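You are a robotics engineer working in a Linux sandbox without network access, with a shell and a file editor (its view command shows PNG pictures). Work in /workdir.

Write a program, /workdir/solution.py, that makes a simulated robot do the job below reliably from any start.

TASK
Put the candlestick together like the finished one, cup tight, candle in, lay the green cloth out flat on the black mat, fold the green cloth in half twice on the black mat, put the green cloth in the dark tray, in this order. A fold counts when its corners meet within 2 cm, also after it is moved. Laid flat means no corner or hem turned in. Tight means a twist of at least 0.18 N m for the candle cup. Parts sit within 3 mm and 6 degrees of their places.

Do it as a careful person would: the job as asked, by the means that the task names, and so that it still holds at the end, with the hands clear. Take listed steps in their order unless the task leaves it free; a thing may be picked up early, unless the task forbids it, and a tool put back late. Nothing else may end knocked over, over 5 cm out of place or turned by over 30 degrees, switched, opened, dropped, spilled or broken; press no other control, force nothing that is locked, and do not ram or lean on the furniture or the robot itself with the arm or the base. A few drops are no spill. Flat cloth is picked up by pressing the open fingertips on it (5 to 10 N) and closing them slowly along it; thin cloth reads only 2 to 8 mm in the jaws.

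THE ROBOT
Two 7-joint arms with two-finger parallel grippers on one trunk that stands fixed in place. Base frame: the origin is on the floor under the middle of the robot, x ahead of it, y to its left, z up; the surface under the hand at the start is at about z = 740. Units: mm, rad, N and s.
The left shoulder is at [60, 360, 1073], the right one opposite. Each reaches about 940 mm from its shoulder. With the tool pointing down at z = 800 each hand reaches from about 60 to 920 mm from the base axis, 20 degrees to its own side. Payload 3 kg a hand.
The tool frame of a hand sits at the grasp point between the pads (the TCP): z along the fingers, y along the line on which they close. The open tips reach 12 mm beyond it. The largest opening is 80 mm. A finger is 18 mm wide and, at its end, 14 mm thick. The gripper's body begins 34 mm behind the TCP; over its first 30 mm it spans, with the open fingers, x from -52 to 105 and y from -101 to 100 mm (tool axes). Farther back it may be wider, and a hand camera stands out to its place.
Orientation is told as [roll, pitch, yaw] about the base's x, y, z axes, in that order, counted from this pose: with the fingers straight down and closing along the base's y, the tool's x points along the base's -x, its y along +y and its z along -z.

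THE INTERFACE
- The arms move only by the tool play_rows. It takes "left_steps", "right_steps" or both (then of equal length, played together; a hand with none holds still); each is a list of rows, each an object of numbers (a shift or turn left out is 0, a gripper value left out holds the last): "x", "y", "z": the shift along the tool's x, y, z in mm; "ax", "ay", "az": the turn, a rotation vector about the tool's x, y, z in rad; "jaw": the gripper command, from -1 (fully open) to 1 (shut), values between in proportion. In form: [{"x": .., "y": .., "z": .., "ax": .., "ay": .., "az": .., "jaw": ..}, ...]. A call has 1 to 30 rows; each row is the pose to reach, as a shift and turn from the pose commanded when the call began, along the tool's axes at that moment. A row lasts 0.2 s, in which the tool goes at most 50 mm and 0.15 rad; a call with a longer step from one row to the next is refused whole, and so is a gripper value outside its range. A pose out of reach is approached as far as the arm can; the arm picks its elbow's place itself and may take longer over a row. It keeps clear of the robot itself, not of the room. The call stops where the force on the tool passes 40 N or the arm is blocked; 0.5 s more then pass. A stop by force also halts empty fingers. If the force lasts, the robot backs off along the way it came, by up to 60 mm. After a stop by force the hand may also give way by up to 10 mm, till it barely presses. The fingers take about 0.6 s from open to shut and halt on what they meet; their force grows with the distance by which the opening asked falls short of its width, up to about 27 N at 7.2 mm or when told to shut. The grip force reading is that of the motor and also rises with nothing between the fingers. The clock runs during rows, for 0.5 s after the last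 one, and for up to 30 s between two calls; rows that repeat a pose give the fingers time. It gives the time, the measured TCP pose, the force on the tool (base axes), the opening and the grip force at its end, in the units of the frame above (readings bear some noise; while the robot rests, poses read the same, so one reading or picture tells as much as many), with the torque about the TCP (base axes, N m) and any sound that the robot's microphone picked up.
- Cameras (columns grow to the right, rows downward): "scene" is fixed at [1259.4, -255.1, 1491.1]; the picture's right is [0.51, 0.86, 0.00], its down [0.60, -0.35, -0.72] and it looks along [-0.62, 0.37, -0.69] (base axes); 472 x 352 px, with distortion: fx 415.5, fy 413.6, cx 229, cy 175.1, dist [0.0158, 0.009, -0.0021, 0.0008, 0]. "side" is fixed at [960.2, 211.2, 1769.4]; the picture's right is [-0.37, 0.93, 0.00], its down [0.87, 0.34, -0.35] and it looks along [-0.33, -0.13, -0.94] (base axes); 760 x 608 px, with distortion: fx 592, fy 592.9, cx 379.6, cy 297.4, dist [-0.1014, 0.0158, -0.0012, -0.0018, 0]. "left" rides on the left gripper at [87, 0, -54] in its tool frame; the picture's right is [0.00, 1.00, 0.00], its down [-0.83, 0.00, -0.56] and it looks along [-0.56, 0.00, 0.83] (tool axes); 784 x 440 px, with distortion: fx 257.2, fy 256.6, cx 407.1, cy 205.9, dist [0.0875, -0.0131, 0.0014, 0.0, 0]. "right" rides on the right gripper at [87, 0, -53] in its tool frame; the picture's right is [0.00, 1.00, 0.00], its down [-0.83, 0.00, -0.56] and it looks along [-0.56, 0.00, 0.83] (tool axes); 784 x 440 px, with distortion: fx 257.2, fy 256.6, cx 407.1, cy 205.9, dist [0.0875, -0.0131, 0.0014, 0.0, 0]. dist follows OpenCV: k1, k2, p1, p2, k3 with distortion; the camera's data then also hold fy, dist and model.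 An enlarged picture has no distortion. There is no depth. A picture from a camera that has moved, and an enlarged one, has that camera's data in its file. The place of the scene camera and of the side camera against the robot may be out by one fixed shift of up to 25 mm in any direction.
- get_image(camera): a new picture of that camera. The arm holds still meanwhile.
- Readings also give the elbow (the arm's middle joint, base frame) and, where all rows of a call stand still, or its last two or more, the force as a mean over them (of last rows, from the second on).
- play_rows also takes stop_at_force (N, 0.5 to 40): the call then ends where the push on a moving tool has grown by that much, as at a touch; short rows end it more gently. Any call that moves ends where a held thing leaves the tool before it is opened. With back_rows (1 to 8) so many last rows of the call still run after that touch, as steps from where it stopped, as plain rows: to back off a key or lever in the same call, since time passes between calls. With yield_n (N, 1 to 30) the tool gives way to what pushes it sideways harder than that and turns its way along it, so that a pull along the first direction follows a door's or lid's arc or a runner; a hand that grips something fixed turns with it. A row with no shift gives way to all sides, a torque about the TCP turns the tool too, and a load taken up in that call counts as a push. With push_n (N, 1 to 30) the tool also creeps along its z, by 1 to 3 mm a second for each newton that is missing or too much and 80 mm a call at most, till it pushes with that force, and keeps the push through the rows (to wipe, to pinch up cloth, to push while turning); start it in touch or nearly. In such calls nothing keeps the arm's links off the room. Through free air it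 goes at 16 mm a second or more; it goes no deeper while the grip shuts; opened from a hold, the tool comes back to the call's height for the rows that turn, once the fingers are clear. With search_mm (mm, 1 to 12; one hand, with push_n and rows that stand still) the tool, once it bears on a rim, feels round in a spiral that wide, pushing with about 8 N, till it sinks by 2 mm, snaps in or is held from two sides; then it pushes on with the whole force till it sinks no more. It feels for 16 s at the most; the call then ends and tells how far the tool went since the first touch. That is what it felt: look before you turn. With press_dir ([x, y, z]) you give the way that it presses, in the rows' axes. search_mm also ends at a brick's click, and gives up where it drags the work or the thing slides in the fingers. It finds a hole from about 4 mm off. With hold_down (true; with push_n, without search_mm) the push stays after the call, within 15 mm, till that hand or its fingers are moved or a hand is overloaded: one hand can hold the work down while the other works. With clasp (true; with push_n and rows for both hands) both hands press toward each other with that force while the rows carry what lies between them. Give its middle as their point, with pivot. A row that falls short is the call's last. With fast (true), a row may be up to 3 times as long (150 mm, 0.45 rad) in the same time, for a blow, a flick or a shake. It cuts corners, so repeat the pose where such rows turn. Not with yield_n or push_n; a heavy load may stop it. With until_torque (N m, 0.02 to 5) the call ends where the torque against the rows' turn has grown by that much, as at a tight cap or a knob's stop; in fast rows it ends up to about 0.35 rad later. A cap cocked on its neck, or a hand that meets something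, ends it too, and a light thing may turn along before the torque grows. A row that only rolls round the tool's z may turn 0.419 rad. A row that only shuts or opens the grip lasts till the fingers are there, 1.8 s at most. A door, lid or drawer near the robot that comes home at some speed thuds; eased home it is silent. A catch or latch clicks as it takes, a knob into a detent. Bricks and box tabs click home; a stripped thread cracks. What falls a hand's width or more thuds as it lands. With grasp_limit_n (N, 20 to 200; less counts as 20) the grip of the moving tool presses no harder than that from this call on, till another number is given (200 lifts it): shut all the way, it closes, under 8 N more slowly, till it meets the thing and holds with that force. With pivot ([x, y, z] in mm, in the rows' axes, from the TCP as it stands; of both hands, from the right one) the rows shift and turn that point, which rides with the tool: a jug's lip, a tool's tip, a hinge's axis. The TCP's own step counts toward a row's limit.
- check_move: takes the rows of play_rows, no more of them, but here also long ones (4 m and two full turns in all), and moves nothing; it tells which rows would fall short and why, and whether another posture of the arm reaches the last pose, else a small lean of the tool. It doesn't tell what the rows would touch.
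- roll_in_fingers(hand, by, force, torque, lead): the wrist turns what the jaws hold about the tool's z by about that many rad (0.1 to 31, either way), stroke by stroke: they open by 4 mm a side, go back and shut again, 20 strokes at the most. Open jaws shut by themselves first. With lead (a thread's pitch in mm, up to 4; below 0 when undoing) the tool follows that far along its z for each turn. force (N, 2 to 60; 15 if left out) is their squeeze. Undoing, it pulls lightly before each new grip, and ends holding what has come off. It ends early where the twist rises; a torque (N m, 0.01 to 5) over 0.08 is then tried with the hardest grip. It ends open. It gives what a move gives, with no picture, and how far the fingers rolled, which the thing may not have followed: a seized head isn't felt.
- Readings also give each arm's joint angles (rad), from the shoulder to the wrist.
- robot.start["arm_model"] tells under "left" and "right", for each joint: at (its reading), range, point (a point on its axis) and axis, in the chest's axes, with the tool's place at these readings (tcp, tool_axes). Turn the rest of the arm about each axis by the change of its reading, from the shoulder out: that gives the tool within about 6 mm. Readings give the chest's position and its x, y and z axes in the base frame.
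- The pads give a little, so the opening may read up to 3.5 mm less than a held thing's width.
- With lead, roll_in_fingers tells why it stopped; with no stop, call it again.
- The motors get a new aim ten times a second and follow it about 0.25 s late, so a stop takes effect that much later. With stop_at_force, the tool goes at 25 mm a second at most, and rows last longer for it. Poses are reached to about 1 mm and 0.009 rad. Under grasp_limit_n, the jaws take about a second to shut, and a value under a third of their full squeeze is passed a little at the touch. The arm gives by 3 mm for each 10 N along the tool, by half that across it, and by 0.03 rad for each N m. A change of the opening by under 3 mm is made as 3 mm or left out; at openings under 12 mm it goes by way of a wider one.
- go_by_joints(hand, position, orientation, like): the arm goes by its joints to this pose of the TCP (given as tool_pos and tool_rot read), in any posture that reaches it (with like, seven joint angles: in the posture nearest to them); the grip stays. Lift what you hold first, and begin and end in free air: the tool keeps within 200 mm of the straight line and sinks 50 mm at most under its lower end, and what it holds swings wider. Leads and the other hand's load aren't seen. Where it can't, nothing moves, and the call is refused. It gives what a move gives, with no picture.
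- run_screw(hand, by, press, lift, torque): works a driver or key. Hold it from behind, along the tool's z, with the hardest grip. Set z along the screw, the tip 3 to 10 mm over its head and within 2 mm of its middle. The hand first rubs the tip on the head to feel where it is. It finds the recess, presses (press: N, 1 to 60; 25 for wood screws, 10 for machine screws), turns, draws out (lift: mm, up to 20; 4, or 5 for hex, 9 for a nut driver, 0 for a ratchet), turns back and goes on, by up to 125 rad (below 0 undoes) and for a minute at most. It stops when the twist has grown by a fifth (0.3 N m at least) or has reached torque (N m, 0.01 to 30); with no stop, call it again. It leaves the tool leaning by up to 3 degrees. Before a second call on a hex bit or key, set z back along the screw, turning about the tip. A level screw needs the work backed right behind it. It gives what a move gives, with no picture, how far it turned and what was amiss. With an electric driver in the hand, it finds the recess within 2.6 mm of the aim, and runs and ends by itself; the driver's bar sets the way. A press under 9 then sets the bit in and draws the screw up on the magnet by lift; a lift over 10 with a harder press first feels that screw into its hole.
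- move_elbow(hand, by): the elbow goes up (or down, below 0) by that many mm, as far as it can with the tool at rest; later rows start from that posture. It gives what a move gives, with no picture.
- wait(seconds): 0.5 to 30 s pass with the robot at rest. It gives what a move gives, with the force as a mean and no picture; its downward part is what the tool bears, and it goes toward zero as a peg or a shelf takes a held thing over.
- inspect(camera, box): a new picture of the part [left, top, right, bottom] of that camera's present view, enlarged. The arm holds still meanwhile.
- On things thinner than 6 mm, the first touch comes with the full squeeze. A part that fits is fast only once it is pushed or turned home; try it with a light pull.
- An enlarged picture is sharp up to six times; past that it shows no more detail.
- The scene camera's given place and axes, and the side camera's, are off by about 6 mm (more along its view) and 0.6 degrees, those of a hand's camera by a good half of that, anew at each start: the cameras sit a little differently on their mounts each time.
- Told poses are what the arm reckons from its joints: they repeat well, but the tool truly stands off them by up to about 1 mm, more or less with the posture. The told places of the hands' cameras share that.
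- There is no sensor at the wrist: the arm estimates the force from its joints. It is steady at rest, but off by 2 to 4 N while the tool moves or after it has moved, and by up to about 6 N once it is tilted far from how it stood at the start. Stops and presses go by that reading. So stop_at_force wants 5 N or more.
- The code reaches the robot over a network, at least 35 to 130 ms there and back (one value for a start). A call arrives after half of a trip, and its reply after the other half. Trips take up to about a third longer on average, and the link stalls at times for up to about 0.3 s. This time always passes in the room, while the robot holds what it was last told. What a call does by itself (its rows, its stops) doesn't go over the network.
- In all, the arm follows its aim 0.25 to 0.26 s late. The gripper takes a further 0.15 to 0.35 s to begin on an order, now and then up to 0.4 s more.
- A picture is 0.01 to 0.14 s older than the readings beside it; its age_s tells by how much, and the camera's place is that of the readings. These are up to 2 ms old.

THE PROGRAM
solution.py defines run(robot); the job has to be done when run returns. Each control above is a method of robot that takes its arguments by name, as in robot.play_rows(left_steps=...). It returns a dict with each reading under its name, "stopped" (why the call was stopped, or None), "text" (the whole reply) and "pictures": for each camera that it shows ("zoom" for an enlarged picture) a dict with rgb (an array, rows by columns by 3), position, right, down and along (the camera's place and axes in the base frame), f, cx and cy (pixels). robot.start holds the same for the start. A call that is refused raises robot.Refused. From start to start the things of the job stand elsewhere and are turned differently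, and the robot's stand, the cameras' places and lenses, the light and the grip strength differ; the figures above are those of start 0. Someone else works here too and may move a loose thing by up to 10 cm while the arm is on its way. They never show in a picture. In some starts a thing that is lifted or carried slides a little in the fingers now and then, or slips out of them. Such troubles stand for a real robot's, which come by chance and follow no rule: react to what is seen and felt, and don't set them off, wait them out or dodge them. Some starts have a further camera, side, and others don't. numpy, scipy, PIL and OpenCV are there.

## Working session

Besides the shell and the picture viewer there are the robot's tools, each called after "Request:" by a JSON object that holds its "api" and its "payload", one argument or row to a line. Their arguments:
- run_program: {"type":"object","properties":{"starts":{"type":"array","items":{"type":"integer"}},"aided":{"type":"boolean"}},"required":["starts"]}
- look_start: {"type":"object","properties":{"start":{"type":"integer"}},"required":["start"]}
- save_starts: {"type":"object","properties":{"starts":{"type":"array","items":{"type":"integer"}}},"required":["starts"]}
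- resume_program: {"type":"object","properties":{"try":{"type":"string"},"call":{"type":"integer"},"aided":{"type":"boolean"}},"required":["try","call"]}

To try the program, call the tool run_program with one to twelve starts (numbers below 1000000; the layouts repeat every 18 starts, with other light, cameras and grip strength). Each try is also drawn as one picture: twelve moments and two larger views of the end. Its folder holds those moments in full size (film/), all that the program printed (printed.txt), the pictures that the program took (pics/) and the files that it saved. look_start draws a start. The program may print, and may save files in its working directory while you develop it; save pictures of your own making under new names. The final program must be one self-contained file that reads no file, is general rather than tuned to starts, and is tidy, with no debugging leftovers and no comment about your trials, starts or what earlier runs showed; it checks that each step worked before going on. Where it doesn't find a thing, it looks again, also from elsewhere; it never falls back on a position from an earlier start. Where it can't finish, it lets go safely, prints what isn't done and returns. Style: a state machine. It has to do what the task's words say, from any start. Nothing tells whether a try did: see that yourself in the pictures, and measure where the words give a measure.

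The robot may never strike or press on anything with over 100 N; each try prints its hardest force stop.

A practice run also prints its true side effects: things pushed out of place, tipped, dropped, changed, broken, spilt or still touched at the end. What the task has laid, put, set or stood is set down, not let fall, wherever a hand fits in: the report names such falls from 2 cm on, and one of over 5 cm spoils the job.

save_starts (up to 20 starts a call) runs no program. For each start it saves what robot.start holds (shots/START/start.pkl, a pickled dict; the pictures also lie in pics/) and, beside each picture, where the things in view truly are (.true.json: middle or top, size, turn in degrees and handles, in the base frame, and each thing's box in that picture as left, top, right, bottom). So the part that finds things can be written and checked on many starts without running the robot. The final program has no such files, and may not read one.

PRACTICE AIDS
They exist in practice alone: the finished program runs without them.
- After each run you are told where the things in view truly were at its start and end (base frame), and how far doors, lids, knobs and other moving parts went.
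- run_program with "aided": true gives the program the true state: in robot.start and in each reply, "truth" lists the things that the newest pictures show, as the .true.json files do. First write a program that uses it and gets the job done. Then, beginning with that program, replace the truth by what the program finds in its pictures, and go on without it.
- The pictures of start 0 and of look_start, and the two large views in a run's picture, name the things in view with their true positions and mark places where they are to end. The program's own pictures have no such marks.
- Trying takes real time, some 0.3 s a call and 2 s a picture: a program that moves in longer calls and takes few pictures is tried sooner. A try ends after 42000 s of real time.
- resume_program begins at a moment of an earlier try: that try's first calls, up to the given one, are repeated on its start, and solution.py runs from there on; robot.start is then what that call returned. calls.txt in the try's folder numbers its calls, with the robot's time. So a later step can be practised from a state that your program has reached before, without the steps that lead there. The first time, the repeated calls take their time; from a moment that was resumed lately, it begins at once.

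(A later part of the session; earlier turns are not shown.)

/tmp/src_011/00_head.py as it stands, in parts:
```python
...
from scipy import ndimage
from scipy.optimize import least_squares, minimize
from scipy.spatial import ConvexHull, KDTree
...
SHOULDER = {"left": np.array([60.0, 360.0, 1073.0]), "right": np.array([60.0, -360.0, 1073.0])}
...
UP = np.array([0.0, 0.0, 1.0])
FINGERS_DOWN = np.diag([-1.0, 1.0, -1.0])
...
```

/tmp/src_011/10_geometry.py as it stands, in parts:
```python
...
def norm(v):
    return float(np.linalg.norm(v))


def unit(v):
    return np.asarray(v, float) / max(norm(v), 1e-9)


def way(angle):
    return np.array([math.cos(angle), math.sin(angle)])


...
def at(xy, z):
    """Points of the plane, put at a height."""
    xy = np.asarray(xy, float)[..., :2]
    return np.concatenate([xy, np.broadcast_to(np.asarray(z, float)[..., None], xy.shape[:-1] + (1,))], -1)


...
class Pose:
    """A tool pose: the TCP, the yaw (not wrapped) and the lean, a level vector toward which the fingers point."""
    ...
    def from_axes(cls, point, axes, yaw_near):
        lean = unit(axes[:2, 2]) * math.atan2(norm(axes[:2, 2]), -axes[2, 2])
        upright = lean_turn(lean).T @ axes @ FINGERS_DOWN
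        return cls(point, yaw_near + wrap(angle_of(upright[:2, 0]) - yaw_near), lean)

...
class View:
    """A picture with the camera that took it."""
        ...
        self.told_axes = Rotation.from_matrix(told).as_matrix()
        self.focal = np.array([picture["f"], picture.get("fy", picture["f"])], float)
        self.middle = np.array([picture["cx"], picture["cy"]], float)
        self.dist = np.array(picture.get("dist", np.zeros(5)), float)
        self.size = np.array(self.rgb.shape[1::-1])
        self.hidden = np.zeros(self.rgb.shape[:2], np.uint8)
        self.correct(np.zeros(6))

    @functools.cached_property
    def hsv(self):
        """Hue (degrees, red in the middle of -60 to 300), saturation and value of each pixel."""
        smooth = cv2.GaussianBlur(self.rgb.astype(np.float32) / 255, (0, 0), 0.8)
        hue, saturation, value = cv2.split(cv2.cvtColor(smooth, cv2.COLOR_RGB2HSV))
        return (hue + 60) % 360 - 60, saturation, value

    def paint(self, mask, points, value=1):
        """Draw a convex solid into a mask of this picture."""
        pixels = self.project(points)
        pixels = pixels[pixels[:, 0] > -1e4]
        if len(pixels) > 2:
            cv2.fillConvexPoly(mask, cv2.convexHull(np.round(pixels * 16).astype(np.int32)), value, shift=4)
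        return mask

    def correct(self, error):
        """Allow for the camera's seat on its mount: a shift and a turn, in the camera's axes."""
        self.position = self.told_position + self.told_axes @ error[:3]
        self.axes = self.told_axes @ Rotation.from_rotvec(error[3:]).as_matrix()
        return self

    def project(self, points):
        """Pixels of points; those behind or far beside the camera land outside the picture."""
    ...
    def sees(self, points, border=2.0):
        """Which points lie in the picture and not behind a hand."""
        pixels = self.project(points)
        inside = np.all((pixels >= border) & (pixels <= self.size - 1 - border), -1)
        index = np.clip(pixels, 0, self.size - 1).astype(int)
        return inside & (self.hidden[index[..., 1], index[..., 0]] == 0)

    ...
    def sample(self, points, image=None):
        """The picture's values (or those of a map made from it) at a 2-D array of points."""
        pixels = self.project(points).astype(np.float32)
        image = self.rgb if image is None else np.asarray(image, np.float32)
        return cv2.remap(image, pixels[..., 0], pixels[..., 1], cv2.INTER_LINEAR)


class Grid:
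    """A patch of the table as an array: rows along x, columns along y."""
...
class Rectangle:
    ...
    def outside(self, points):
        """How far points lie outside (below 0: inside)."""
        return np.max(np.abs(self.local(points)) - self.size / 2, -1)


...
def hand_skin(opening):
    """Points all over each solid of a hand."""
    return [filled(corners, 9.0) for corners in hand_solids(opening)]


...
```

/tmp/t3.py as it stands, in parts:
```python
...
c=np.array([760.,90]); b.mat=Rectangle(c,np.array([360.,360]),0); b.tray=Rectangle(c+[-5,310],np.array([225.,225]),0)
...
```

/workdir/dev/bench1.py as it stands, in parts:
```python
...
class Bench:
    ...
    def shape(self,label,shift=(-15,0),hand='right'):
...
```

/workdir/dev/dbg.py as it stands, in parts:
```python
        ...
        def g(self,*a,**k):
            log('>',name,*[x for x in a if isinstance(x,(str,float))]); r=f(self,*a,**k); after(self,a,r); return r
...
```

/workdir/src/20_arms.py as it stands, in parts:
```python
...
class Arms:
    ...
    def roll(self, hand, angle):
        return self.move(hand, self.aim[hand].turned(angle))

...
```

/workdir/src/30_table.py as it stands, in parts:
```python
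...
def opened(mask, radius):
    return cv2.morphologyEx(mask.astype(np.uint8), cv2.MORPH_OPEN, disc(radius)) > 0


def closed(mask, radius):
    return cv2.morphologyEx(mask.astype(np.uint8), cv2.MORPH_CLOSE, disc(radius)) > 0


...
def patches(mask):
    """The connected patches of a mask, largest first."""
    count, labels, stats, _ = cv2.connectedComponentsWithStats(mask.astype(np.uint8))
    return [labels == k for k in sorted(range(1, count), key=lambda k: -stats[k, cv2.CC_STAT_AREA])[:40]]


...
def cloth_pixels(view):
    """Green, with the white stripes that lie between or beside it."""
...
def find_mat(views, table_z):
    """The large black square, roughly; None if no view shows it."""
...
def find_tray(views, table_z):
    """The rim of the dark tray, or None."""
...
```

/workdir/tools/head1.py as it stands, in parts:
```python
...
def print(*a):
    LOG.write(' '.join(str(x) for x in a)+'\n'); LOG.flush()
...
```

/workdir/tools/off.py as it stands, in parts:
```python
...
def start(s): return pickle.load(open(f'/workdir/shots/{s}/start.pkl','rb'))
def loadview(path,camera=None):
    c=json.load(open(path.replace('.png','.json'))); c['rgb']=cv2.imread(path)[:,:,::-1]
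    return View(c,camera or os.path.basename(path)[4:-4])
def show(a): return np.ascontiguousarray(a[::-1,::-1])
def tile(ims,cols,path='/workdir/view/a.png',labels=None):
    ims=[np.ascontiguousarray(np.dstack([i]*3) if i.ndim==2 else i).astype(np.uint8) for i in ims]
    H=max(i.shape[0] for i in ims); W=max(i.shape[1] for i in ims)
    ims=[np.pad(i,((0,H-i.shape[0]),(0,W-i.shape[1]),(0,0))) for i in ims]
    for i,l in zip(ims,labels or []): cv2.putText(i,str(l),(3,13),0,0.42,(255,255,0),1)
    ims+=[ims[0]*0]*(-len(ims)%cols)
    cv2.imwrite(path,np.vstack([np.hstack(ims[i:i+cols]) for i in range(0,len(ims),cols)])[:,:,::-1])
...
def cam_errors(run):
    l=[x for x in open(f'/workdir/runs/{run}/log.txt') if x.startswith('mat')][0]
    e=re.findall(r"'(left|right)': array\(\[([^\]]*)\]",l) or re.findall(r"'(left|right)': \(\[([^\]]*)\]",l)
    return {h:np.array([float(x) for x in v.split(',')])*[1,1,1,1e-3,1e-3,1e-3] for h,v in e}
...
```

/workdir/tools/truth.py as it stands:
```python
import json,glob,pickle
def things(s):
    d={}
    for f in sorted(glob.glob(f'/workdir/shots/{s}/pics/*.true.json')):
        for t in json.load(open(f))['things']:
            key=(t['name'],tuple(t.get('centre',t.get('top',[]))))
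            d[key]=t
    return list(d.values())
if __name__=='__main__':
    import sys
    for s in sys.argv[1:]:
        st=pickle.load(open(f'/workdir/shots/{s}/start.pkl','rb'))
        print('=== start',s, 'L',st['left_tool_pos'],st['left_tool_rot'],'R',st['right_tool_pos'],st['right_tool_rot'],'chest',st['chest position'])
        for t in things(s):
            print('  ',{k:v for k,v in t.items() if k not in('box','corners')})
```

View /workdir/view/a.png

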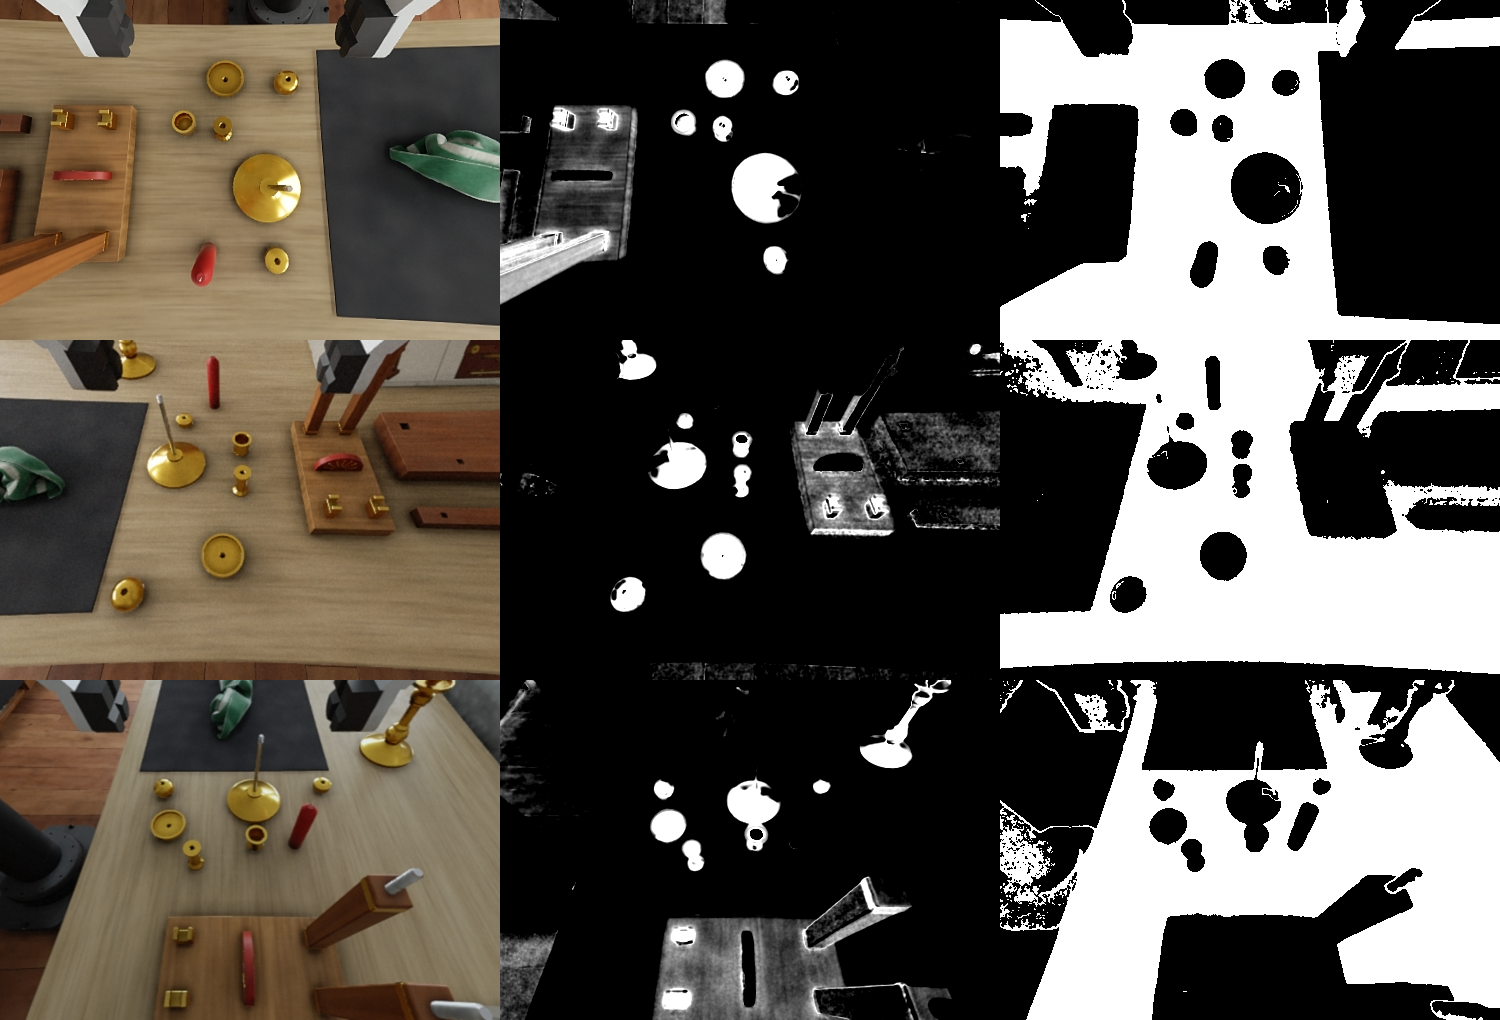

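```bash
cd /workdir && python - <<'E'
s=open('src/10_geometry.py').read()
s=s.replace('''    def paint(self, mask, points, value=1):''','''    @functools.cached_property
    def tint(self):
        """Green over red, blue over green and the green itself, each as a share of the table top's."""
        red, green, blue = cv2.split(cv2.GaussianBlur(self.rgb.astype(np.float32), (0, 0), 0.7) + 2.0)
        maps = green / red, blue / green, green
        wood = (np.abs(maps[0] - 0.86) < 0.1) & (np.abs(maps[1] - 0.76) < 0.14) & (red > 60)
        usual = [np.median(values[wood]) for values in maps] if wood.mean() > 0.05 else (0.86, 0.76, 120.0)
        return tuple(values / level for values, level in zip(maps, usual))

    def paint(self, mask, points, value=1):''')
open('src/10_geometry.py','w').write(s)
s=open('src/00_head.py').read()
s=s.replace("from scipy.optimize import least_squares, minimize","from scipy.optimize import least_squares, linear_sum_assignment")
open('src/00_head.py','w').write(s)
E
cat > src/40_parts.py <<'E'
# ---------------------------------------------------------------------------------------------------------------
# Seeing the candlestick's parts
# ---------------------------------------------------------------------------------------------------------------

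def ramp(values, low, high):
    return np.clip((values - low) / (high - low), 0.0, 1.0)


def brass(view):
    """From 0 to 1: yellower than the table, or a highlight."""
    green_share, blue_share, brightness = view.tint
    yellow = ramp(blue_share, 0.88, 0.6) * ramp(green_share, 0.55, 0.65)
    return np.maximum(yellow, ramp(green_share, 1.04, 1.09) * ramp(brightness, 1.3, 1.55))


def wax(view):
    green_share, blue_share, _ = view.tint
    return ramp(green_share, 0.8, 0.55) * ramp(blue_share, 0.95, 1.1)


@dataclass(frozen=True)
class Part:
    """A turned part, upright."""
    name: str
    profile: tuple  # (height, radius) from the bottom up
    grip: float  # the TCP's height over the part's bottom
    width: float  # between the fingers
    colour: object = brass

    @property
    def height(self):
        return self.profile[-1][0]

    @property
    def radius(self):
        return max(radius for _, radius in self.profile)


FOOT = Part("foot", ((0, 46), (5, 46), (12, 36), (24, 12), (28, 12)), 122.0, 6.0)
BALL = Part("ball", ((0, 9), (3, 13.5), (8, 17), (13, 18), (18, 17), (23, 13.5), (26, 9)), 17.0, 35.0)
STEM = Part("stem", ((0, 12), (4, 12), (8, 8), (42, 8), (46, 12), (50, 12)), 47.0, 23.5)
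COLLAR = Part("collar", ((0, 9), (3, 14.5), (13, 14.5), (16, 9)), 15.0, 28.5)
PAN = Part("drip pan", ((0, 10.5), (5, 14), (10.5, 27), (17, 27)), 16.0, 52.5)
CUP = Part("cup", ((0, 7.5), (3, 8), (10, 13.5), (33, 14), (36, 15.5)), 30.0, 30.0)
CANDLE = Part("candle", ((0, 10.5), (88, 10.5), (94, 5)), 80.0, 21.0, wax)
PARTS = (FOOT, BALL, STEM, COLLAR, PAN, CUP, CANDLE)
ROD_RADIUS, ROD_TOP = 3.0, 141.0


def rings(profile, count):
    circle = np.array([way(angle) for angle in np.linspace(0, 2 * math.pi, count, endpoint=False)])
    return np.array([at(radius * circle, float(height)) for height, radius in profile])


def silhouette(view, profile, base):
    """Points on the outline of a turned solid as a camera sees it, from its base, and which way is out at each."""
    points = rings(profile, 72)
    outward = at(rings([(0, 1)], 72)[0], 0.0)
    closed_profile = np.array([(profile[0][0], 0.0), *profile, (profile[-1][0], 0.0)], float)
    rise, spread = np.diff(closed_profile, axis=0).T
    normals = rise[:, None, None] * outward - spread[:, None, None] * UP
    eye = view.position - base
    facing = (normals * (eye - points[[0, *range(len(points))]])).sum(-1)
    round_about = np.cross(UP, outward)
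    marks = [(points[i, k], round_about[k], unit(normals[i, k]) + unit(normals[i + 1, k]))
             for i, k in zip(*np.nonzero(facing[:-1] * facing[1:] < 0))
             if k % max(1, round(25.0 / profile[i][1])) == 0]
    for i, k in zip(*np.nonzero((facing * np.roll(facing, -1, 1))[1:-1] < 0)):
        low, high = points[i, k], points[i + 1, k]
        marks += [(low + share * (high - low), high - low, normals[i + 1, k])
                  for share in np.arange(1.0, norm(high - low), 3.0) / norm(high - low)]
    offsets, tangents, hints = map(np.array, zip(*marks))
    out = np.cross(tangents, eye - offsets)
    out *= (np.sign((out * hints).sum(1)) / np.linalg.norm(out, axis=1))[:, None]
    mask = np.zeros(view.rgb.shape[:2], np.uint8)
    for pair in zip(points, points[1:]):
        view.paint(mask, base + np.concatenate(pair))
    clear = max(1.0, 2.0 * norm(eye) / view.focal[0])
    outer = view.sample((base + offsets + clear * out)[None], mask)[0] < 0.5
    return offsets[outer], out[outer]


def agreement(view, colours, outline, bases, blur):
    """For each of these bases: how well the picture's colour edges follow the outline, up to 1; None if unseen."""
    offsets, out = outline
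    shown = view.sees(bases.mean(0) + offsets, 4)
    if shown.sum() < max(8, 0.5 * len(shown)):
        return None
    pixel = norm(view.position - bases[0]) / view.focal[0]
    gap = max(blur, 1.3 * pixel)
    smooth = cv2.GaussianBlur(colours, (0, 0), 0.5 * gap / pixel)
    points = bases[:, None] + offsets[shown]
    return (view.sample(points - gap * out[shown], smooth) - view.sample(points + gap * out[shown], smooth)).mean(1)


def locate(views, profile, colour, base, reach):
    """Where a turned solid stands, looked for up to reach from a guess, and how well it fits there (up to 1)."""
    base, fit = np.array(base, float), 0.0
    maps = [colour(view) for view in views]
    lattice = at(np.array(list(itertools.product(range(-4, 5), repeat=2)), float), 0.0)
    step = reach / 4
    while step > 0.06:
        bases = base + step * lattice
        scores = [agreement(view, colours, silhouette(view, profile, base), bases, max(step, 0.8))
                  for view, colours in zip(views, maps) if view.sees(base + UP * profile[0][0])]
        scores = [score for score in scores if score is not None]
        if not scores:
            return base, 0.0
        mean = np.mean(scores, 0)
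        base, fit = bases[np.argmax(mean)], float(mean.max())
        step /= 3
    return base, fit


def find_parts(views, parts, table_z):
    """Which of the parts stands where within the right hand's reach; those not seen are left out."""
    grid = Grid((500, -750), (1050, 450), 2.0)
    points = at(grid.xy, table_z + 9.0)
    shown = np.array([view.sees(points) for view in views])
    near = np.linalg.norm(grid.xy - SHOULDER["right"][:2], axis=-1) < 940.0
    found = {}
    for colour in (brass, wax):
        wanted = [part for part in parts if part.colour is colour]
        votes = np.array([view.sample(points, closed(colour(view) > 0.6, 2)) for view in views]) * shown
        solid = ndimage.binary_fill_holes((votes.sum(0) > np.maximum(0.7 * shown.sum(0), 1.5)) & near)
        spots = [grid.xy[patch].mean(0) for patch in patches(opened(solid, 2))[:14]]
        fits = [[locate(views, part.profile, colour, at(spot, table_z), 6.0) for spot in spots] for part in wanted]
        scores = np.array([[fit for _, fit in row] for row in fits]).reshape(len(wanted), len(spots))
        for i, k in zip(*linear_sum_assignment(scores, maximize=True)):
            if scores[i, k] > 0.45:
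                found[wanted[i]] = fits[i][k][0][:2]
        print(np.round(scores,2),np.round(spots).tolist())
    return found
E
cat > /tmp/a.py <<'E'
exec(open('/workdir/tools/off.py').read())
import time
N={'foot':'candlestick foot','ball':'brass ball','stem':'brass stem','collar':'brass collar','drip pan':'drip pan','cup':'candle cup','candle':'red candle'}
for s in map(int,sys.argv[1:]):
    E=cam_errors(f'007_start{s}')
    vs=[loadview(f).correct(E['right']) for f in sorted(glob.glob(f'/workdir/runs/007_start{s}/pics/0[0-3]?_right.png'))[1:6]]
    for v in vs: v.hidden[275:]=1
    T={t['name']:np.array(t['centre'][:2]) for t in things(s) if 'centre' in t}
    t=time.time(); F=find_parts(vs,PARTS,740.); print(s,round(time.time()-t,1),{p.name:(F[p]-T[N[p.name]]) if p in F else None for p in PARTS})
E
python /tmp/a.py 0 5
```

```text
[[ 0.75  0.05  0.   -0.01  0.04  0.02  0.06  0.08  0.02  0.06  0.03]
 [ 0.03  0.24  0.78  0.42  0.25  0.25  0.11  0.14  0.17  0.09  0.12]
 [ 0.07  0.09  0.2   0.26  0.22  0.74  0.11  0.1   0.13  0.09  0.1 ]
 [ 0.03  0.1   0.41  0.77  0.42  0.39  0.12  0.07  0.24  0.13  0.1 ]
 [ 0.1   0.72  0.18  0.12  0.13  0.12  0.12  0.14  0.04  0.11  0.08]
 [ 0.07  0.08  0.3   0.32  0.59  0.31  0.13  0.15  0.21  0.05  0.08]] [[784.0, -172.0], [631.0, -229.0], [637.0, -140.0], [876.0, -163.0], [700.0, -284.0], [709.0, -231.0], [871.0, -439.0], [697.0, -387.0], [674.0, -623.0], [852.0, -461.0], [862.0, -384.0]]
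[] []
0 3.4 {'foot': array([ 0.04, -0.7 ]), 'ball': array([-0.  ,  0.59]), 'stem': array([-0.78, -0.2 ]), 'collar': array([-1.27, -0.92]), 'drip pan': array([-0.2 ,  0.67]), 'cup': array([-0.68,  0.78]), 'candle': None}
[[ 0.72  0.06  0.01  0.1   0.08 -0.    0.03  0.07  0.04  0.04  0.07  0.06]
 [ 0.03  0.24  0.78  0.17  0.11  0.44  0.36  0.1   0.23  0.17  0.08  0.16]
 [ 0.08  0.06  0.21  0.07  0.14  0.27  0.25  0.11  0.77  0.12  0.08  0.12]
 [ 0.02  0.12  0.45  0.09  0.12  0.78  0.44  0.08  0.37  0.27  0.08  0.13]
 [ 0.1   0.72  0.21  0.13  0.11  0.13  0.17  0.08  0.11  0.08  0.02  0.16]
 [ 0.06  0.09  0.33  0.15  0.1   0.34  0.64  0.08  0.32  0.18  0.07  0.19]] [[790.0, -162.0], [641.0, -240.0], [597.0, -130.0], [697.0, -392.0], [862.0, -441.0], [886.0, -167.0], [819.0, -267.0], [853.0, -387.0], [744.0, -265.0], [674.0, -625.0], [759.0, -409.0], [692.0, -436.0]]
[] []
5 3.3 {'foot': array([-0.08, -0.79]), 'ball': array([-0.04, -0.39]), 'stem': array([0.33, 0.58]), 'collar': array([-0.43, -0.97]), 'drip pan': array([ 0.04, -0.89]), 'cup': array([-1.53, -0.12]), 'candle': None}
```

```bash
cd /workdir && cat > /tmp/a.py <<'E'
exec(open('/workdir/tools/off.py').read())
for s in (0,5,9):
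    E=cam_errors(f'007_start{s}')
    vs=[loadview(f).correct(E['right']) for f in sorted(glob.glob(f'/workdir/runs/007_start{s}/pics/0[0-3]?_right.png'))[1:6]]
    T={t['name']:np.array(t['centre'][:2]) for t in things(s) if 'centre' in t}
    for v in vs:
        P=at(np.array([T['red candle']]*4),np.array([745,760,790,825.]))[None]
        Q=np.array([[[850,-382,800],[850,-382,900],[740,-375,762],[*T['candle cup'],776]]],float)
        print(s,v.sample(P,v.tint[0])[0],v.sample(P,v.tint[1])[0],'| wood,cup',v.sample(Q,v.tint[0])[0],v.sample(Q,v.tint[1])[0])
E
python /tmp/a.py
```

```text
0 [0.24 0.26 0.3  0.44] [1.03 1.05 1.12 1.21] | wood,cup [0.72 0.74 0.81 0.31] [0.67 0.77 0.77 0.18]
0 [0.21 0.22 0.25 0.98] [1.03 0.98 1.09 1.14] | wood,cup [0.73 0.76 0.82 0.28] [0.75 0.8  0.77 0.23]
0 [0.22 0.2  0.19 0.21] [0.94 0.95 1.01 1.07] | wood,cup [0.49 1.01 0.83 0.43] [0.51 1.18 0.79 0.14]
0 [0.29 0.23 0.19 0.2 ] [0.9  0.86 0.9  1.09] | wood,cup [0.56 0.56 0.82 0.59] [0.55 0.56 0.79 0.12]
0 [0.32 0.27 0.24 0.34] [0.99 1.   1.02 1.19] | wood,cup [0.73 0.74 0.84 0.74] [0.65 0.67 0.81 0.25]
5 [0.23 0.24 0.26 0.34] [1.1  1.07 1.11 1.18] | wood,cup [0.72 0.74 0.8  0.4 ] [0.68 0.8  0.74 0.24]
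5 [0.23 0.22 1.12 1.1 ] [1.08 1.15 1.29 1.25] | wood,cup [0.73 0.75 0.81 0.33] [0.74 0.81 0.74 0.36]
5 [0.24 0.2  0.2  0.22] [1.04 0.92 1.09 1.13] | wood,cup [0.5  1.15 0.82 0.31] [0.57 1.33 0.75 0.19]
5 [0.28 0.21 0.21 0.22] [0.89 0.91 0.98 1.05] | wood,cup [0.57 0.57 0.83 0.48] [0.57 0.57 0.77 0.18]
5 [0.33 0.23 0.21 0.23] [0.88 0.97 1.07 1.13] | wood,cup [0.72 0.74 0.82 0.84] [0.62 0.67 0.8  0.35]
9 [0.23 0.23 0.27 0.37] [1.07 1.07 1.13 1.2 ] | wood,cup [0.71 0.75 0.8  0.33] [0.66 0.78 0.74 0.19]
9 [0.19 0.2  0.21 0.25] [1.08 1.03 1.07 1.15] | wood,cup [0.61 0.68 0.81 0.3 ] [0.61 0.71 0.73 0.27]
9 [0.24 0.22 0.2  0.22] [1.03 0.95 1.03 1.16] | wood,cup [0.47 1.14 0.82 0.34] [0.56 1.29 0.76 0.23]
9 [0.28 0.21 0.18 0.2 ] [0.88 0.84 0.9  1.13] | wood,cup [0.57 0.57 0.82 0.49] [0.58 0.57 0.76 0.21]
9 [0.33 0.27 0.23 0.28] [1.   1.04 1.08 1.2 ] | wood,cup [0.71 0.72 0.83 0.84] [0.63 0.66 0.79 0.34]
```

```bash
cd /workdir && python - <<'E'
s=open('src/40_parts.py').read()
s=s.replace('''    yellow = ramp(blue_share, 0.88, 0.6) * ramp(green_share, 0.55, 0.65)
    return np.maximum(yellow, ramp(green_share, 1.04, 1.09) * ramp(brightness, 1.3, 1.55))''','''    return np.maximum(ramp(blue_share, 0.86, 0.6), ramp(green_share, 1.04, 1.09) * ramp(brightness, 1.3, 1.55))''')
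s=s.replace("return ramp(green_share, 0.8, 0.55) * ramp(blue_share, 0.95, 1.1)","return ramp(green_share, 0.8, 0.45) * ramp(blue_share, 0.65, 0.82)")
s=s.replace("        print(np.round(scores,2),np.round(spots).tolist())\n","")
open('src/40_parts.py','w').write(s)
E
cat > /tmp/a.py <<'E'
exec(open('/workdir/tools/off.py').read())
import time
np.set_printoptions(precision=1)
N={'foot':'candlestick foot','ball':'brass ball','stem':'brass stem','collar':'brass collar','drip pan':'drip pan','cup':'candle cup','candle':'red candle'}
D={p:[] for p in PARTS}
for s in range(12):
    E=cam_errors(f'007_start{s}')
    vs=[loadview(f).correct(E['right']) for f in sorted(glob.glob(f'/workdir/runs/007_start{s}/pics/0[0-3]?_right.png'))[1:6]]
    for v in vs: v.hidden[280:]=1
    T={t['name']:np.array(t['centre'][:2]) for t in things(s) if 'centre' in t}
    t=time.time(); F=find_parts(vs,PARTS,740.); print(s,round(time.time()-t,1),' '.join(f"{p.name} {(F[p]-T[N[p.name]]) if p in F else None}" for p in PARTS))
    for p in F:
        r=[locate([v],p.profile,p.colour,at(F[p],740.),3) for v in vs]
        D[p].append([[*(b[:2]-F[p]),f] for b,f in r])
np.set_printoptions(precision=2)
for p in PARTS:
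    d=np.array(D[p]); print(p.name,'mean',np.round(np.median(d,0),2).tolist(),'sd',np.round(d[...,:2].std(0).mean(1),2),'minfit',d[...,2].min(0))
E
python /tmp/a.py
```

```text
0 3.1 foot [ 0.1 -0.6] ball [-0.   0.7] stem [-0.8 -0.3] collar [-1.3 -0.9] drip pan [-0.3  0.7] cup [-0.9  0.9] candle [-0.3  0.4]
1 3.2 foot [ 0.2 -1. ] ball [ 0.6 -0.8] stem [ 0.1 -1.2] collar [ 0.  -1.3] drip pan [ 0.1 -1.4] cup [-0.2 -0.7] candle [ 0.2 -0.6]
2 3.2 foot [-0.2 -0.2] ball [-0.2  0.7] stem [-0.3  0.9] collar [-1.4  0.1] drip pan [-0.7  0.7] cup [-2.2  0.6] candle [-0.2  0.1]
3 3.1 foot [-0.2 -0.9] ball [ 0.5 -0. ] stem [0.4 0.1] collar [-0.1 -0.7] drip pan [0.3 0.2] cup [-0.5  0.7] candle [1.1 0.8]
4 3.5 foot [ 0.9 -0.9] ball [ 0.3 -0. ] stem [ 0.8 -0.3] collar [-0.1 -0.6] drip pan [-0.3 -1.3] cup [-0.8  0.2] candle [ 1.1 -0.7]
5 2.7 foot [-0.3 -0.7] ball [ 0.1 -0.3] stem [0.4 0.4] collar [-0.5 -0.9] drip pan [ 0.1 -0.9] cup [-1.7  0. ] candle [1.1 0.3]
6 3.3 foot [ 1.  -0.3] ball [-0.2 -0. ] stem [ 0.1 -0.8] collar [ 0.1 -0.4] drip pan [-0.4 -0.6] cup [ 0.4 -0.5] candle [ 0.5 -0.3]
7 3.1 foot [-0.3  0.1] ball [-0.3  0.3] stem [0.1 0.4] collar [-0.8 -0.1] drip pan [-0.3 -0.4] cup [-0.7  0.5] candle [1. 1.]
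8 2.7 foot [-0.2 -0.6] ball [-0.6 -0.1] stem [-0.7  0.5] collar [-0.4 -0.4] drip pan [-0.2 -0.1] cup [-0.3  0.9] candle [0.1 0.7]
9 2.8 foot [ 1.6 -0.9] ball [ 1.  -0.4] stem [ 1.7 -1.2] collar [ 1.7 -0.1] drip pan [ 1.1 -0.8] cup [1.6 0.3] candle [ 2.  -0.6]
10 2.9 foot [ 1.4 -0.7] ball [ 1.7 -0.7] stem [ 1.6 -1. ] collar [ 2.  -0.4] drip pan [ 2.1 -1.1] cup [ 1.  -0.1] candle [ 2.3 -0. ]
11 3.0 foot [ 0.7 -0.8] ball [ 0.2 -0.3] stem [ 0.  -0.8] collar [ 0.2 -1.2] drip pan [ 0.7 -1.1] cup [-0.4 -0.7] candle [ 0.4 -0.8]
foot mean [[0.33, 0.5, 0.77], [0.29, 0.17, 0.81], [0.17, 0.0, 0.76], [-0.04, -0.25, 0.75], [-0.88, -1.08, 0.65]] sd [0.28 0.33 0.28 0.25 0.28] minfit [0.72 0.74 0.72 0.7  0.63]
ball mean [[0.58, 0.25, 0.9], [-0.04, 0.83, 0.89], [-0.67, -0.83, 0.75], [-0.33, -2.21, 0.72], [0.0, -0.67, 0.74]] sd [0.32 0.25 0.28 0.52 0.3 ] minfit [0.88 0.84 0.71 0.68 0.  ]
stem mean [[0.5, 0.42, 0.78], [0.29, 0.21, 0.81], [0.12, 0.0, 0.76], [-0.25, 0.0, 0.79], [-0.42, -0.29, 0.76]] sd [0.48 0.64 0.22 0.32 0.4 ] minfit [0.49 0.6  0.7  0.61 0.7 ]
collar mean [[0.38, 0.46, 0.85], [0.29, 0.33, 0.88], [0.0, -0.54, 0.77], [-0.54, 0.12, 0.68], [-0.29, -0.71, 0.83]] sd [0.39 0.53 0.63 0.57 0.35] minfit [0.82 0.84 0.52 0.65 0.76]
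drip pan mean [[0.54, 0.83, 0.8], [-0.21, 0.79, 0.84], [-0.38, -0.46, 0.72], [-0.29, -0.75, 0.79], [0.08, -0.5, 0.76]] sd [0.33 0.3  0.24 0.38 0.33] minfit [0.76 0.74 0.65 0.75 0.  ]
cup mean [[0.62, 1.42, 0.7], [-1.0, 1.25, 0.8], [-1.12, -0.29, 0.72], [0.0, -1.54, 0.67], [0.17, -0.04, 0.66]] sd [1.27 0.49 0.47 0.53 0.64] minfit [0.2  0.63 0.54 0.58 0.59]
candle mean [[1.12, -1.75, 0.84], [3.38, -1.46, 0.77], [2.92, 0.0, 0.74], [0.71, 2.33, 0.77], [0.5, -0.46, 0.83]] sd [0.61 1.39 1.11 0.48 1.02] minfit [0.79 0.   0.   0.63 0.77]
```

```bash
cd /workdir && cat > /tmp/a.py <<'E'
exec(open('/workdir/tools/off.py').read())
N={'foot':'candlestick foot','ball':'brass ball','stem':'brass stem','collar':'brass collar','drip pan':'drip pan','cup':'candle cup','candle':'red candle'}
s=0
E=cam_errors(f'007_start{s}')
vs=[loadview(f).correct(E['right']) for f in sorted(glob.glob(f'/workdir/runs/007_start{s}/pics/0[0-3]?_right.png'))[1:6]]
for v in vs: v.hidden[280:]=1
F=find_parts(vs,PARTS,740.)
ims=[]
for v in (vs[0],vs[2],vs[3],vs[4]):
  for p in PARTS:
    b=at(F[p],740.); o,out=silhouette(v,p.profile,b); px=v.project(b+o); c=(px.max(0)+px.min(0))/2; R=(px.max(0)-px.min(0)).max()*0.65; k=105/R
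    M=np.array([[k,0,105-k*c[0]],[0,k,105-k*c[1]]]); im=cv2.warpAffine(v.rgb,M,(210,210),flags=cv2.INTER_CUBIC)
    for q in px: cv2.circle(im,tuple(np.round((k*(q-c)+105)*16).astype(int)),12,(0,0,255),-1,shift=4)
    ims.append(show(im))
tile(ims,7)
E
python /tmp/a.py
```

```text
(no output)
```

View /workdir/view/a.png

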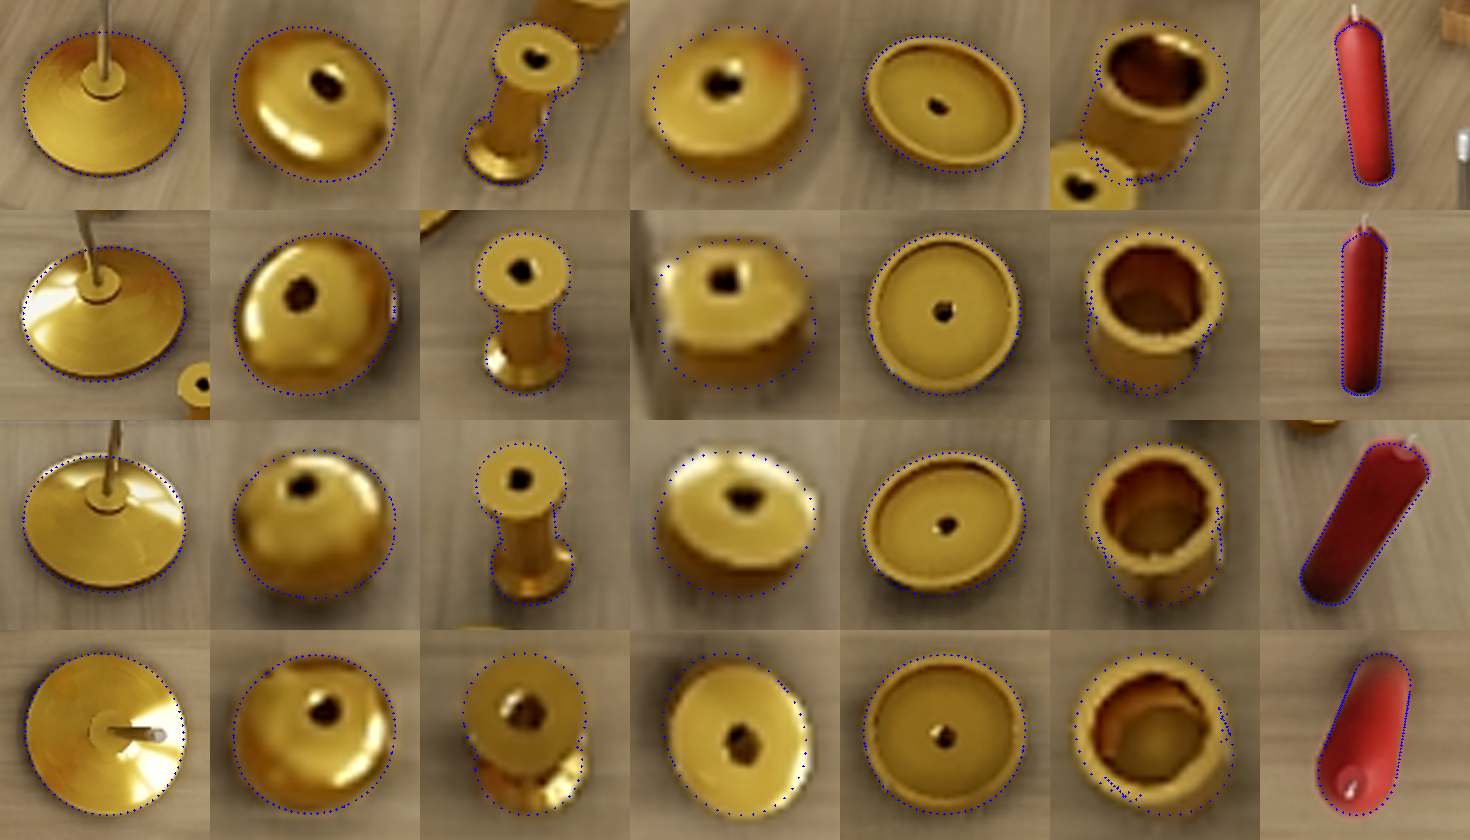

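```bash
cd /workdir && python - <<'E'
s=open('src/30_table.py').read()
s=s.replace('''@dataclass
class Tip:''','''def map_table(views, mat, grid, table_z):
    """Where the table is, and how high things may stand on it: all space is solid that no view looks through."""
    bare = []
    for view in views:
        green_share, blue_share, _ = view.tint
        wood = (np.abs(green_share - 1.0) < 0.09) & (blue_share > 0.86) & (blue_share < 1.3)
        mask = view.paint(wood.astype(np.uint8), at(grid.xy[mat.outside(grid.xy) < 3.0], table_z))
        bare.append(opened(mask | cloth_pixels(view), 2) & (view.hidden == 0))

    def looked_through(points):
        pixels = [np.clip(view.project(points), 0, view.size - 1).round().astype(int) for view in views]
        return sum(view.sees(points) & mask[spots[..., 1], spots[..., 0]]
                   for view, mask, spots in zip(views, bare, pixels))

    free = looked_through(at(grid.xy, table_z))
    cells = np.argwhere(patches(opened(free > 1, 2))[0])[:, ::-1].astype(np.int32)
    top = cv2.fillConvexPoly(np.zeros(grid.shape, np.uint8), cv2.convexHull(cells), 1) > 0
    solid, heights = opened(top & (free == 0), 1), np.zeros(grid.shape)
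    for height in np.arange(10.0, 290.0, 10.0):
        heights[solid] = height
        solid[solid] = looked_through(at(grid.xy[solid], table_z + height)) == 0
    return top, heights


@dataclass
class Tip:''')
open('src/30_table.py','w').write(s)
E
cat > /tmp/a.py <<'E'
exec(open('/workdir/tools/off.py').read())
import time
ims=[]
for s in (0,5,3):
    E=cam_errors(f'007_start{s}')
    fs=sorted(glob.glob(f'/workdir/runs/007_start{s}/pics/0[0-3]?_right.png'))[1:]+sorted(glob.glob(f'/workdir/runs/007_start{s}/pics/0[0-3]?_left.png'))[1:]
    vs=[loadview(f) for f in fs]
    for v in vs: v.correct(E[v.camera]); v.hidden[280:,240:350]=1;  v.hidden[280:,470:580]=1; v.hidden[340:]=1
    mat=find_mat(vs,740.); g=Grid((400,-750),(1150,850),5.)
    t=time.time(); top,h=map_table(vs,mat,g,740.); print(time.time()-t,g.xy[top][:,0].min(),find_tray(vs,740.))
    im=cv2.applyColorMap(np.clip(h/280*255,0,255).astype(np.uint8),cv2.COLORMAP_JET)[:,:,::-1].copy(); im[h==0]=128; im[~top]=0
    ims.append(cv2.resize(show(im),None,fx=3,fy=3,interpolation=cv2.INTER_NEAREST))
tile(ims,1)
E
python /tmp/a.py
```

```text
0.35942935943603516 450.0 Rectangle(centre=array([755.  , 398.75]), size=array([220. , 222.5]), yaw=0.0)
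0.3429386615753174 450.0 Rectangle(centre=array([755.  , 398.75]), size=array([220. , 222.5]), yaw=0.0)
0.3468592166900635 465.0 None
```

View /workdir/view/a.png

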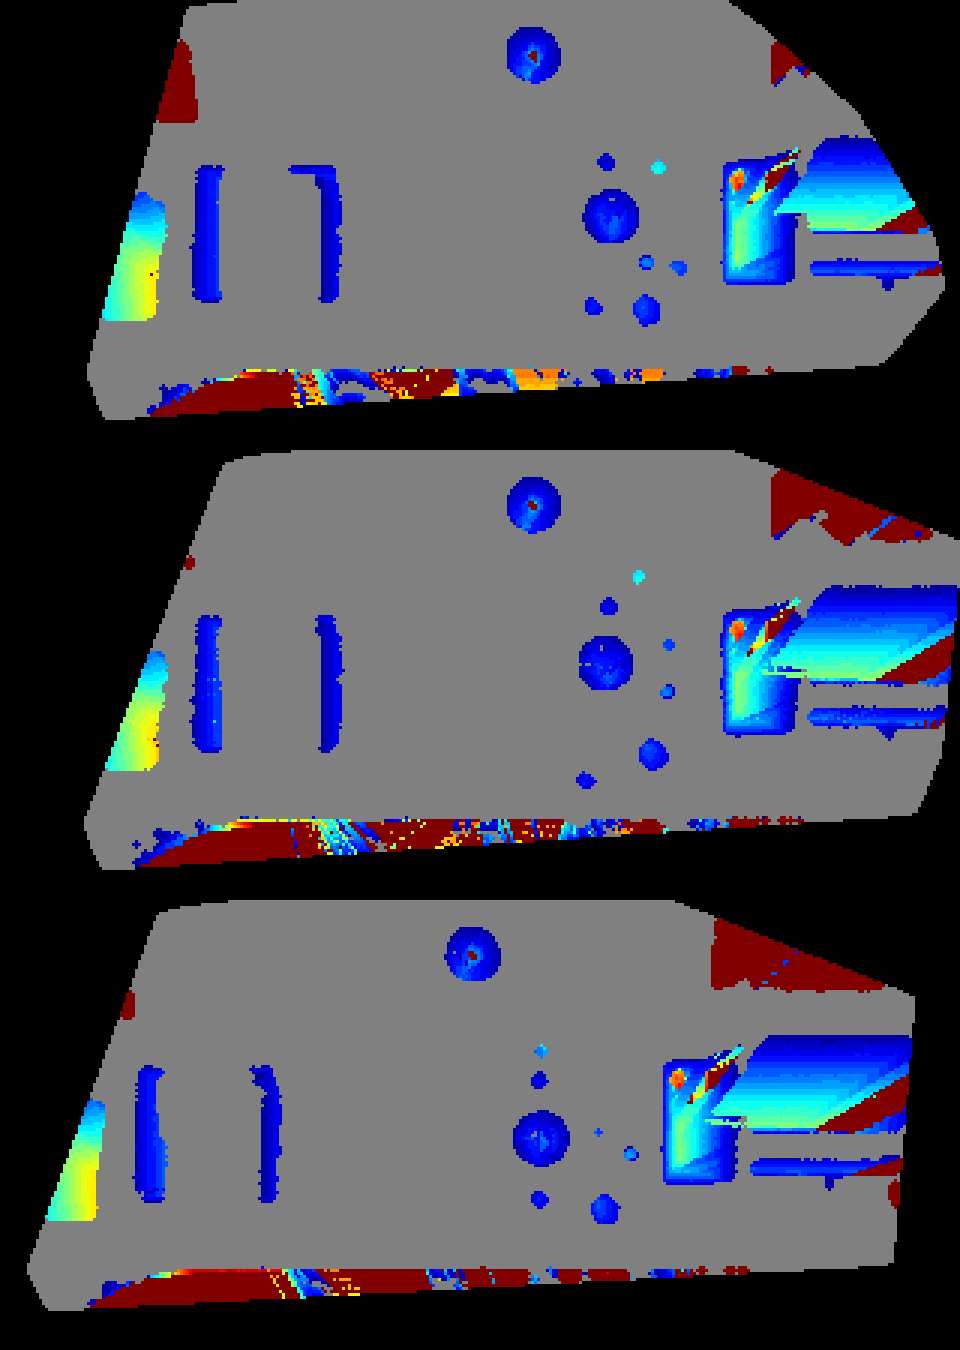

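```bash
cd /workdir && cat >> tools/off.py <<'E'
def with_hand(v,s,width=80):
    st=start(s%18); h=v.camera; v0=View(st['pictures'][h],h)
    ax=Rotation.from_euler('xyz',st[h+'_tool_rot']).as_matrix()@FINGERS_DOWN
    A=v.told_axes@v0.told_axes.T@ax; p=v.told_position-A@(ax.T@(v0.told_position-st[h+'_tool_pos']))
    v.tool=Pose.from_axes(p,A,0.0)
    for pts in hand_skin(width)[:3]: v.paint(v.hidden,p+pts@A.T)
    m=2*int(v.focal[0]/60)+1; v.hidden=cv2.dilate(v.hidden,np.ones((m,m),np.uint8)); return v
def survey7(s):
    E=cam_errors(f'007_start{s}')
    fs=sorted(glob.glob(f'/workdir/runs/007_start{s}/pics/0[0-3]?_right.png'))[1:]+sorted(glob.glob(f'/workdir/runs/007_start{s}/pics/0[0-3]?_left.png'))[1:]
    vs=[loadview(f) for f in fs]
    return [with_hand(v.correct(E[v.camera]),s) for v in vs]
NAMES={'foot':'candlestick foot','ball':'brass ball','stem':'brass stem','collar':'brass collar','drip pan':'drip pan','cup':'candle cup','candle':'red candle'}
E
cat > /tmp/a.py <<'E'
exec(open('/workdir/tools/off.py').read())
ims=[]
for s in (0,3,9):
    vs=survey7(s); g=Grid((560,200+100*(s==3)),(950,600+100*(s==3)),2.)
    for v in [vs[1],vs[5],vs[6],vs[7],vs[8],vs[9]]:
        P=at(g.xy,765.); im=v.sample(P); im[~v.sees(P)]=0; ims.append(show(im))
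for s in range(12):
    vs=survey7(s); print(s,find_tray(vs,740.),find_tray(vs[7:9],740.))
tile(ims,6)
E
python /tmp/a.py | cut -c1-200
```

```text
0 None Rectangle(centre=array([755., 400.]), size=array([225., 225.]), yaw=0.0)
1 None Rectangle(centre=array([753.75, 398.75]), size=array([222.5, 222.5]), yaw=0.0)
2 None Rectangle(centre=array([755., 400.]), size=array([225., 225.]), yaw=0.0)
3 None Rectangle(centre=array([756.25, 498.75]), size=array([222.5, 222.5]), yaw=0.0)
4 Rectangle(centre=array([752.5 , 398.75]), size=array([220. , 222.5]), yaw=0.0) Rectangle(centre=array([753.75, 391.25]), size=array([222.5, 237.5]), yaw=0.0)
5 None Rectangle(centre=array([755., 390.]), size=array([225., 240.]), yaw=0.0)
6 None Rectangle(centre=array([752.5, 400. ]), size=array([220., 220.]), yaw=0.0)
7 None Rectangle(centre=array([755., 395.]), size=array([225., 240.]), yaw=0.0)
8 Rectangle(centre=array([755.  , 401.25]), size=array([220. , 222.5]), yaw=0.0) None
9 None Rectangle(centre=array([753.75, 398.75]), size=array([222.5, 222.5]), yaw=0.0)
10 None Rectangle(centre=array([753.75, 397.5 ]), size=array([222.5, 220. ]), yaw=0.0)
11 None Rectangle(centre=array([753.75, 398.75]), size=array([222.5, 222.5]), yaw=0.0)
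```

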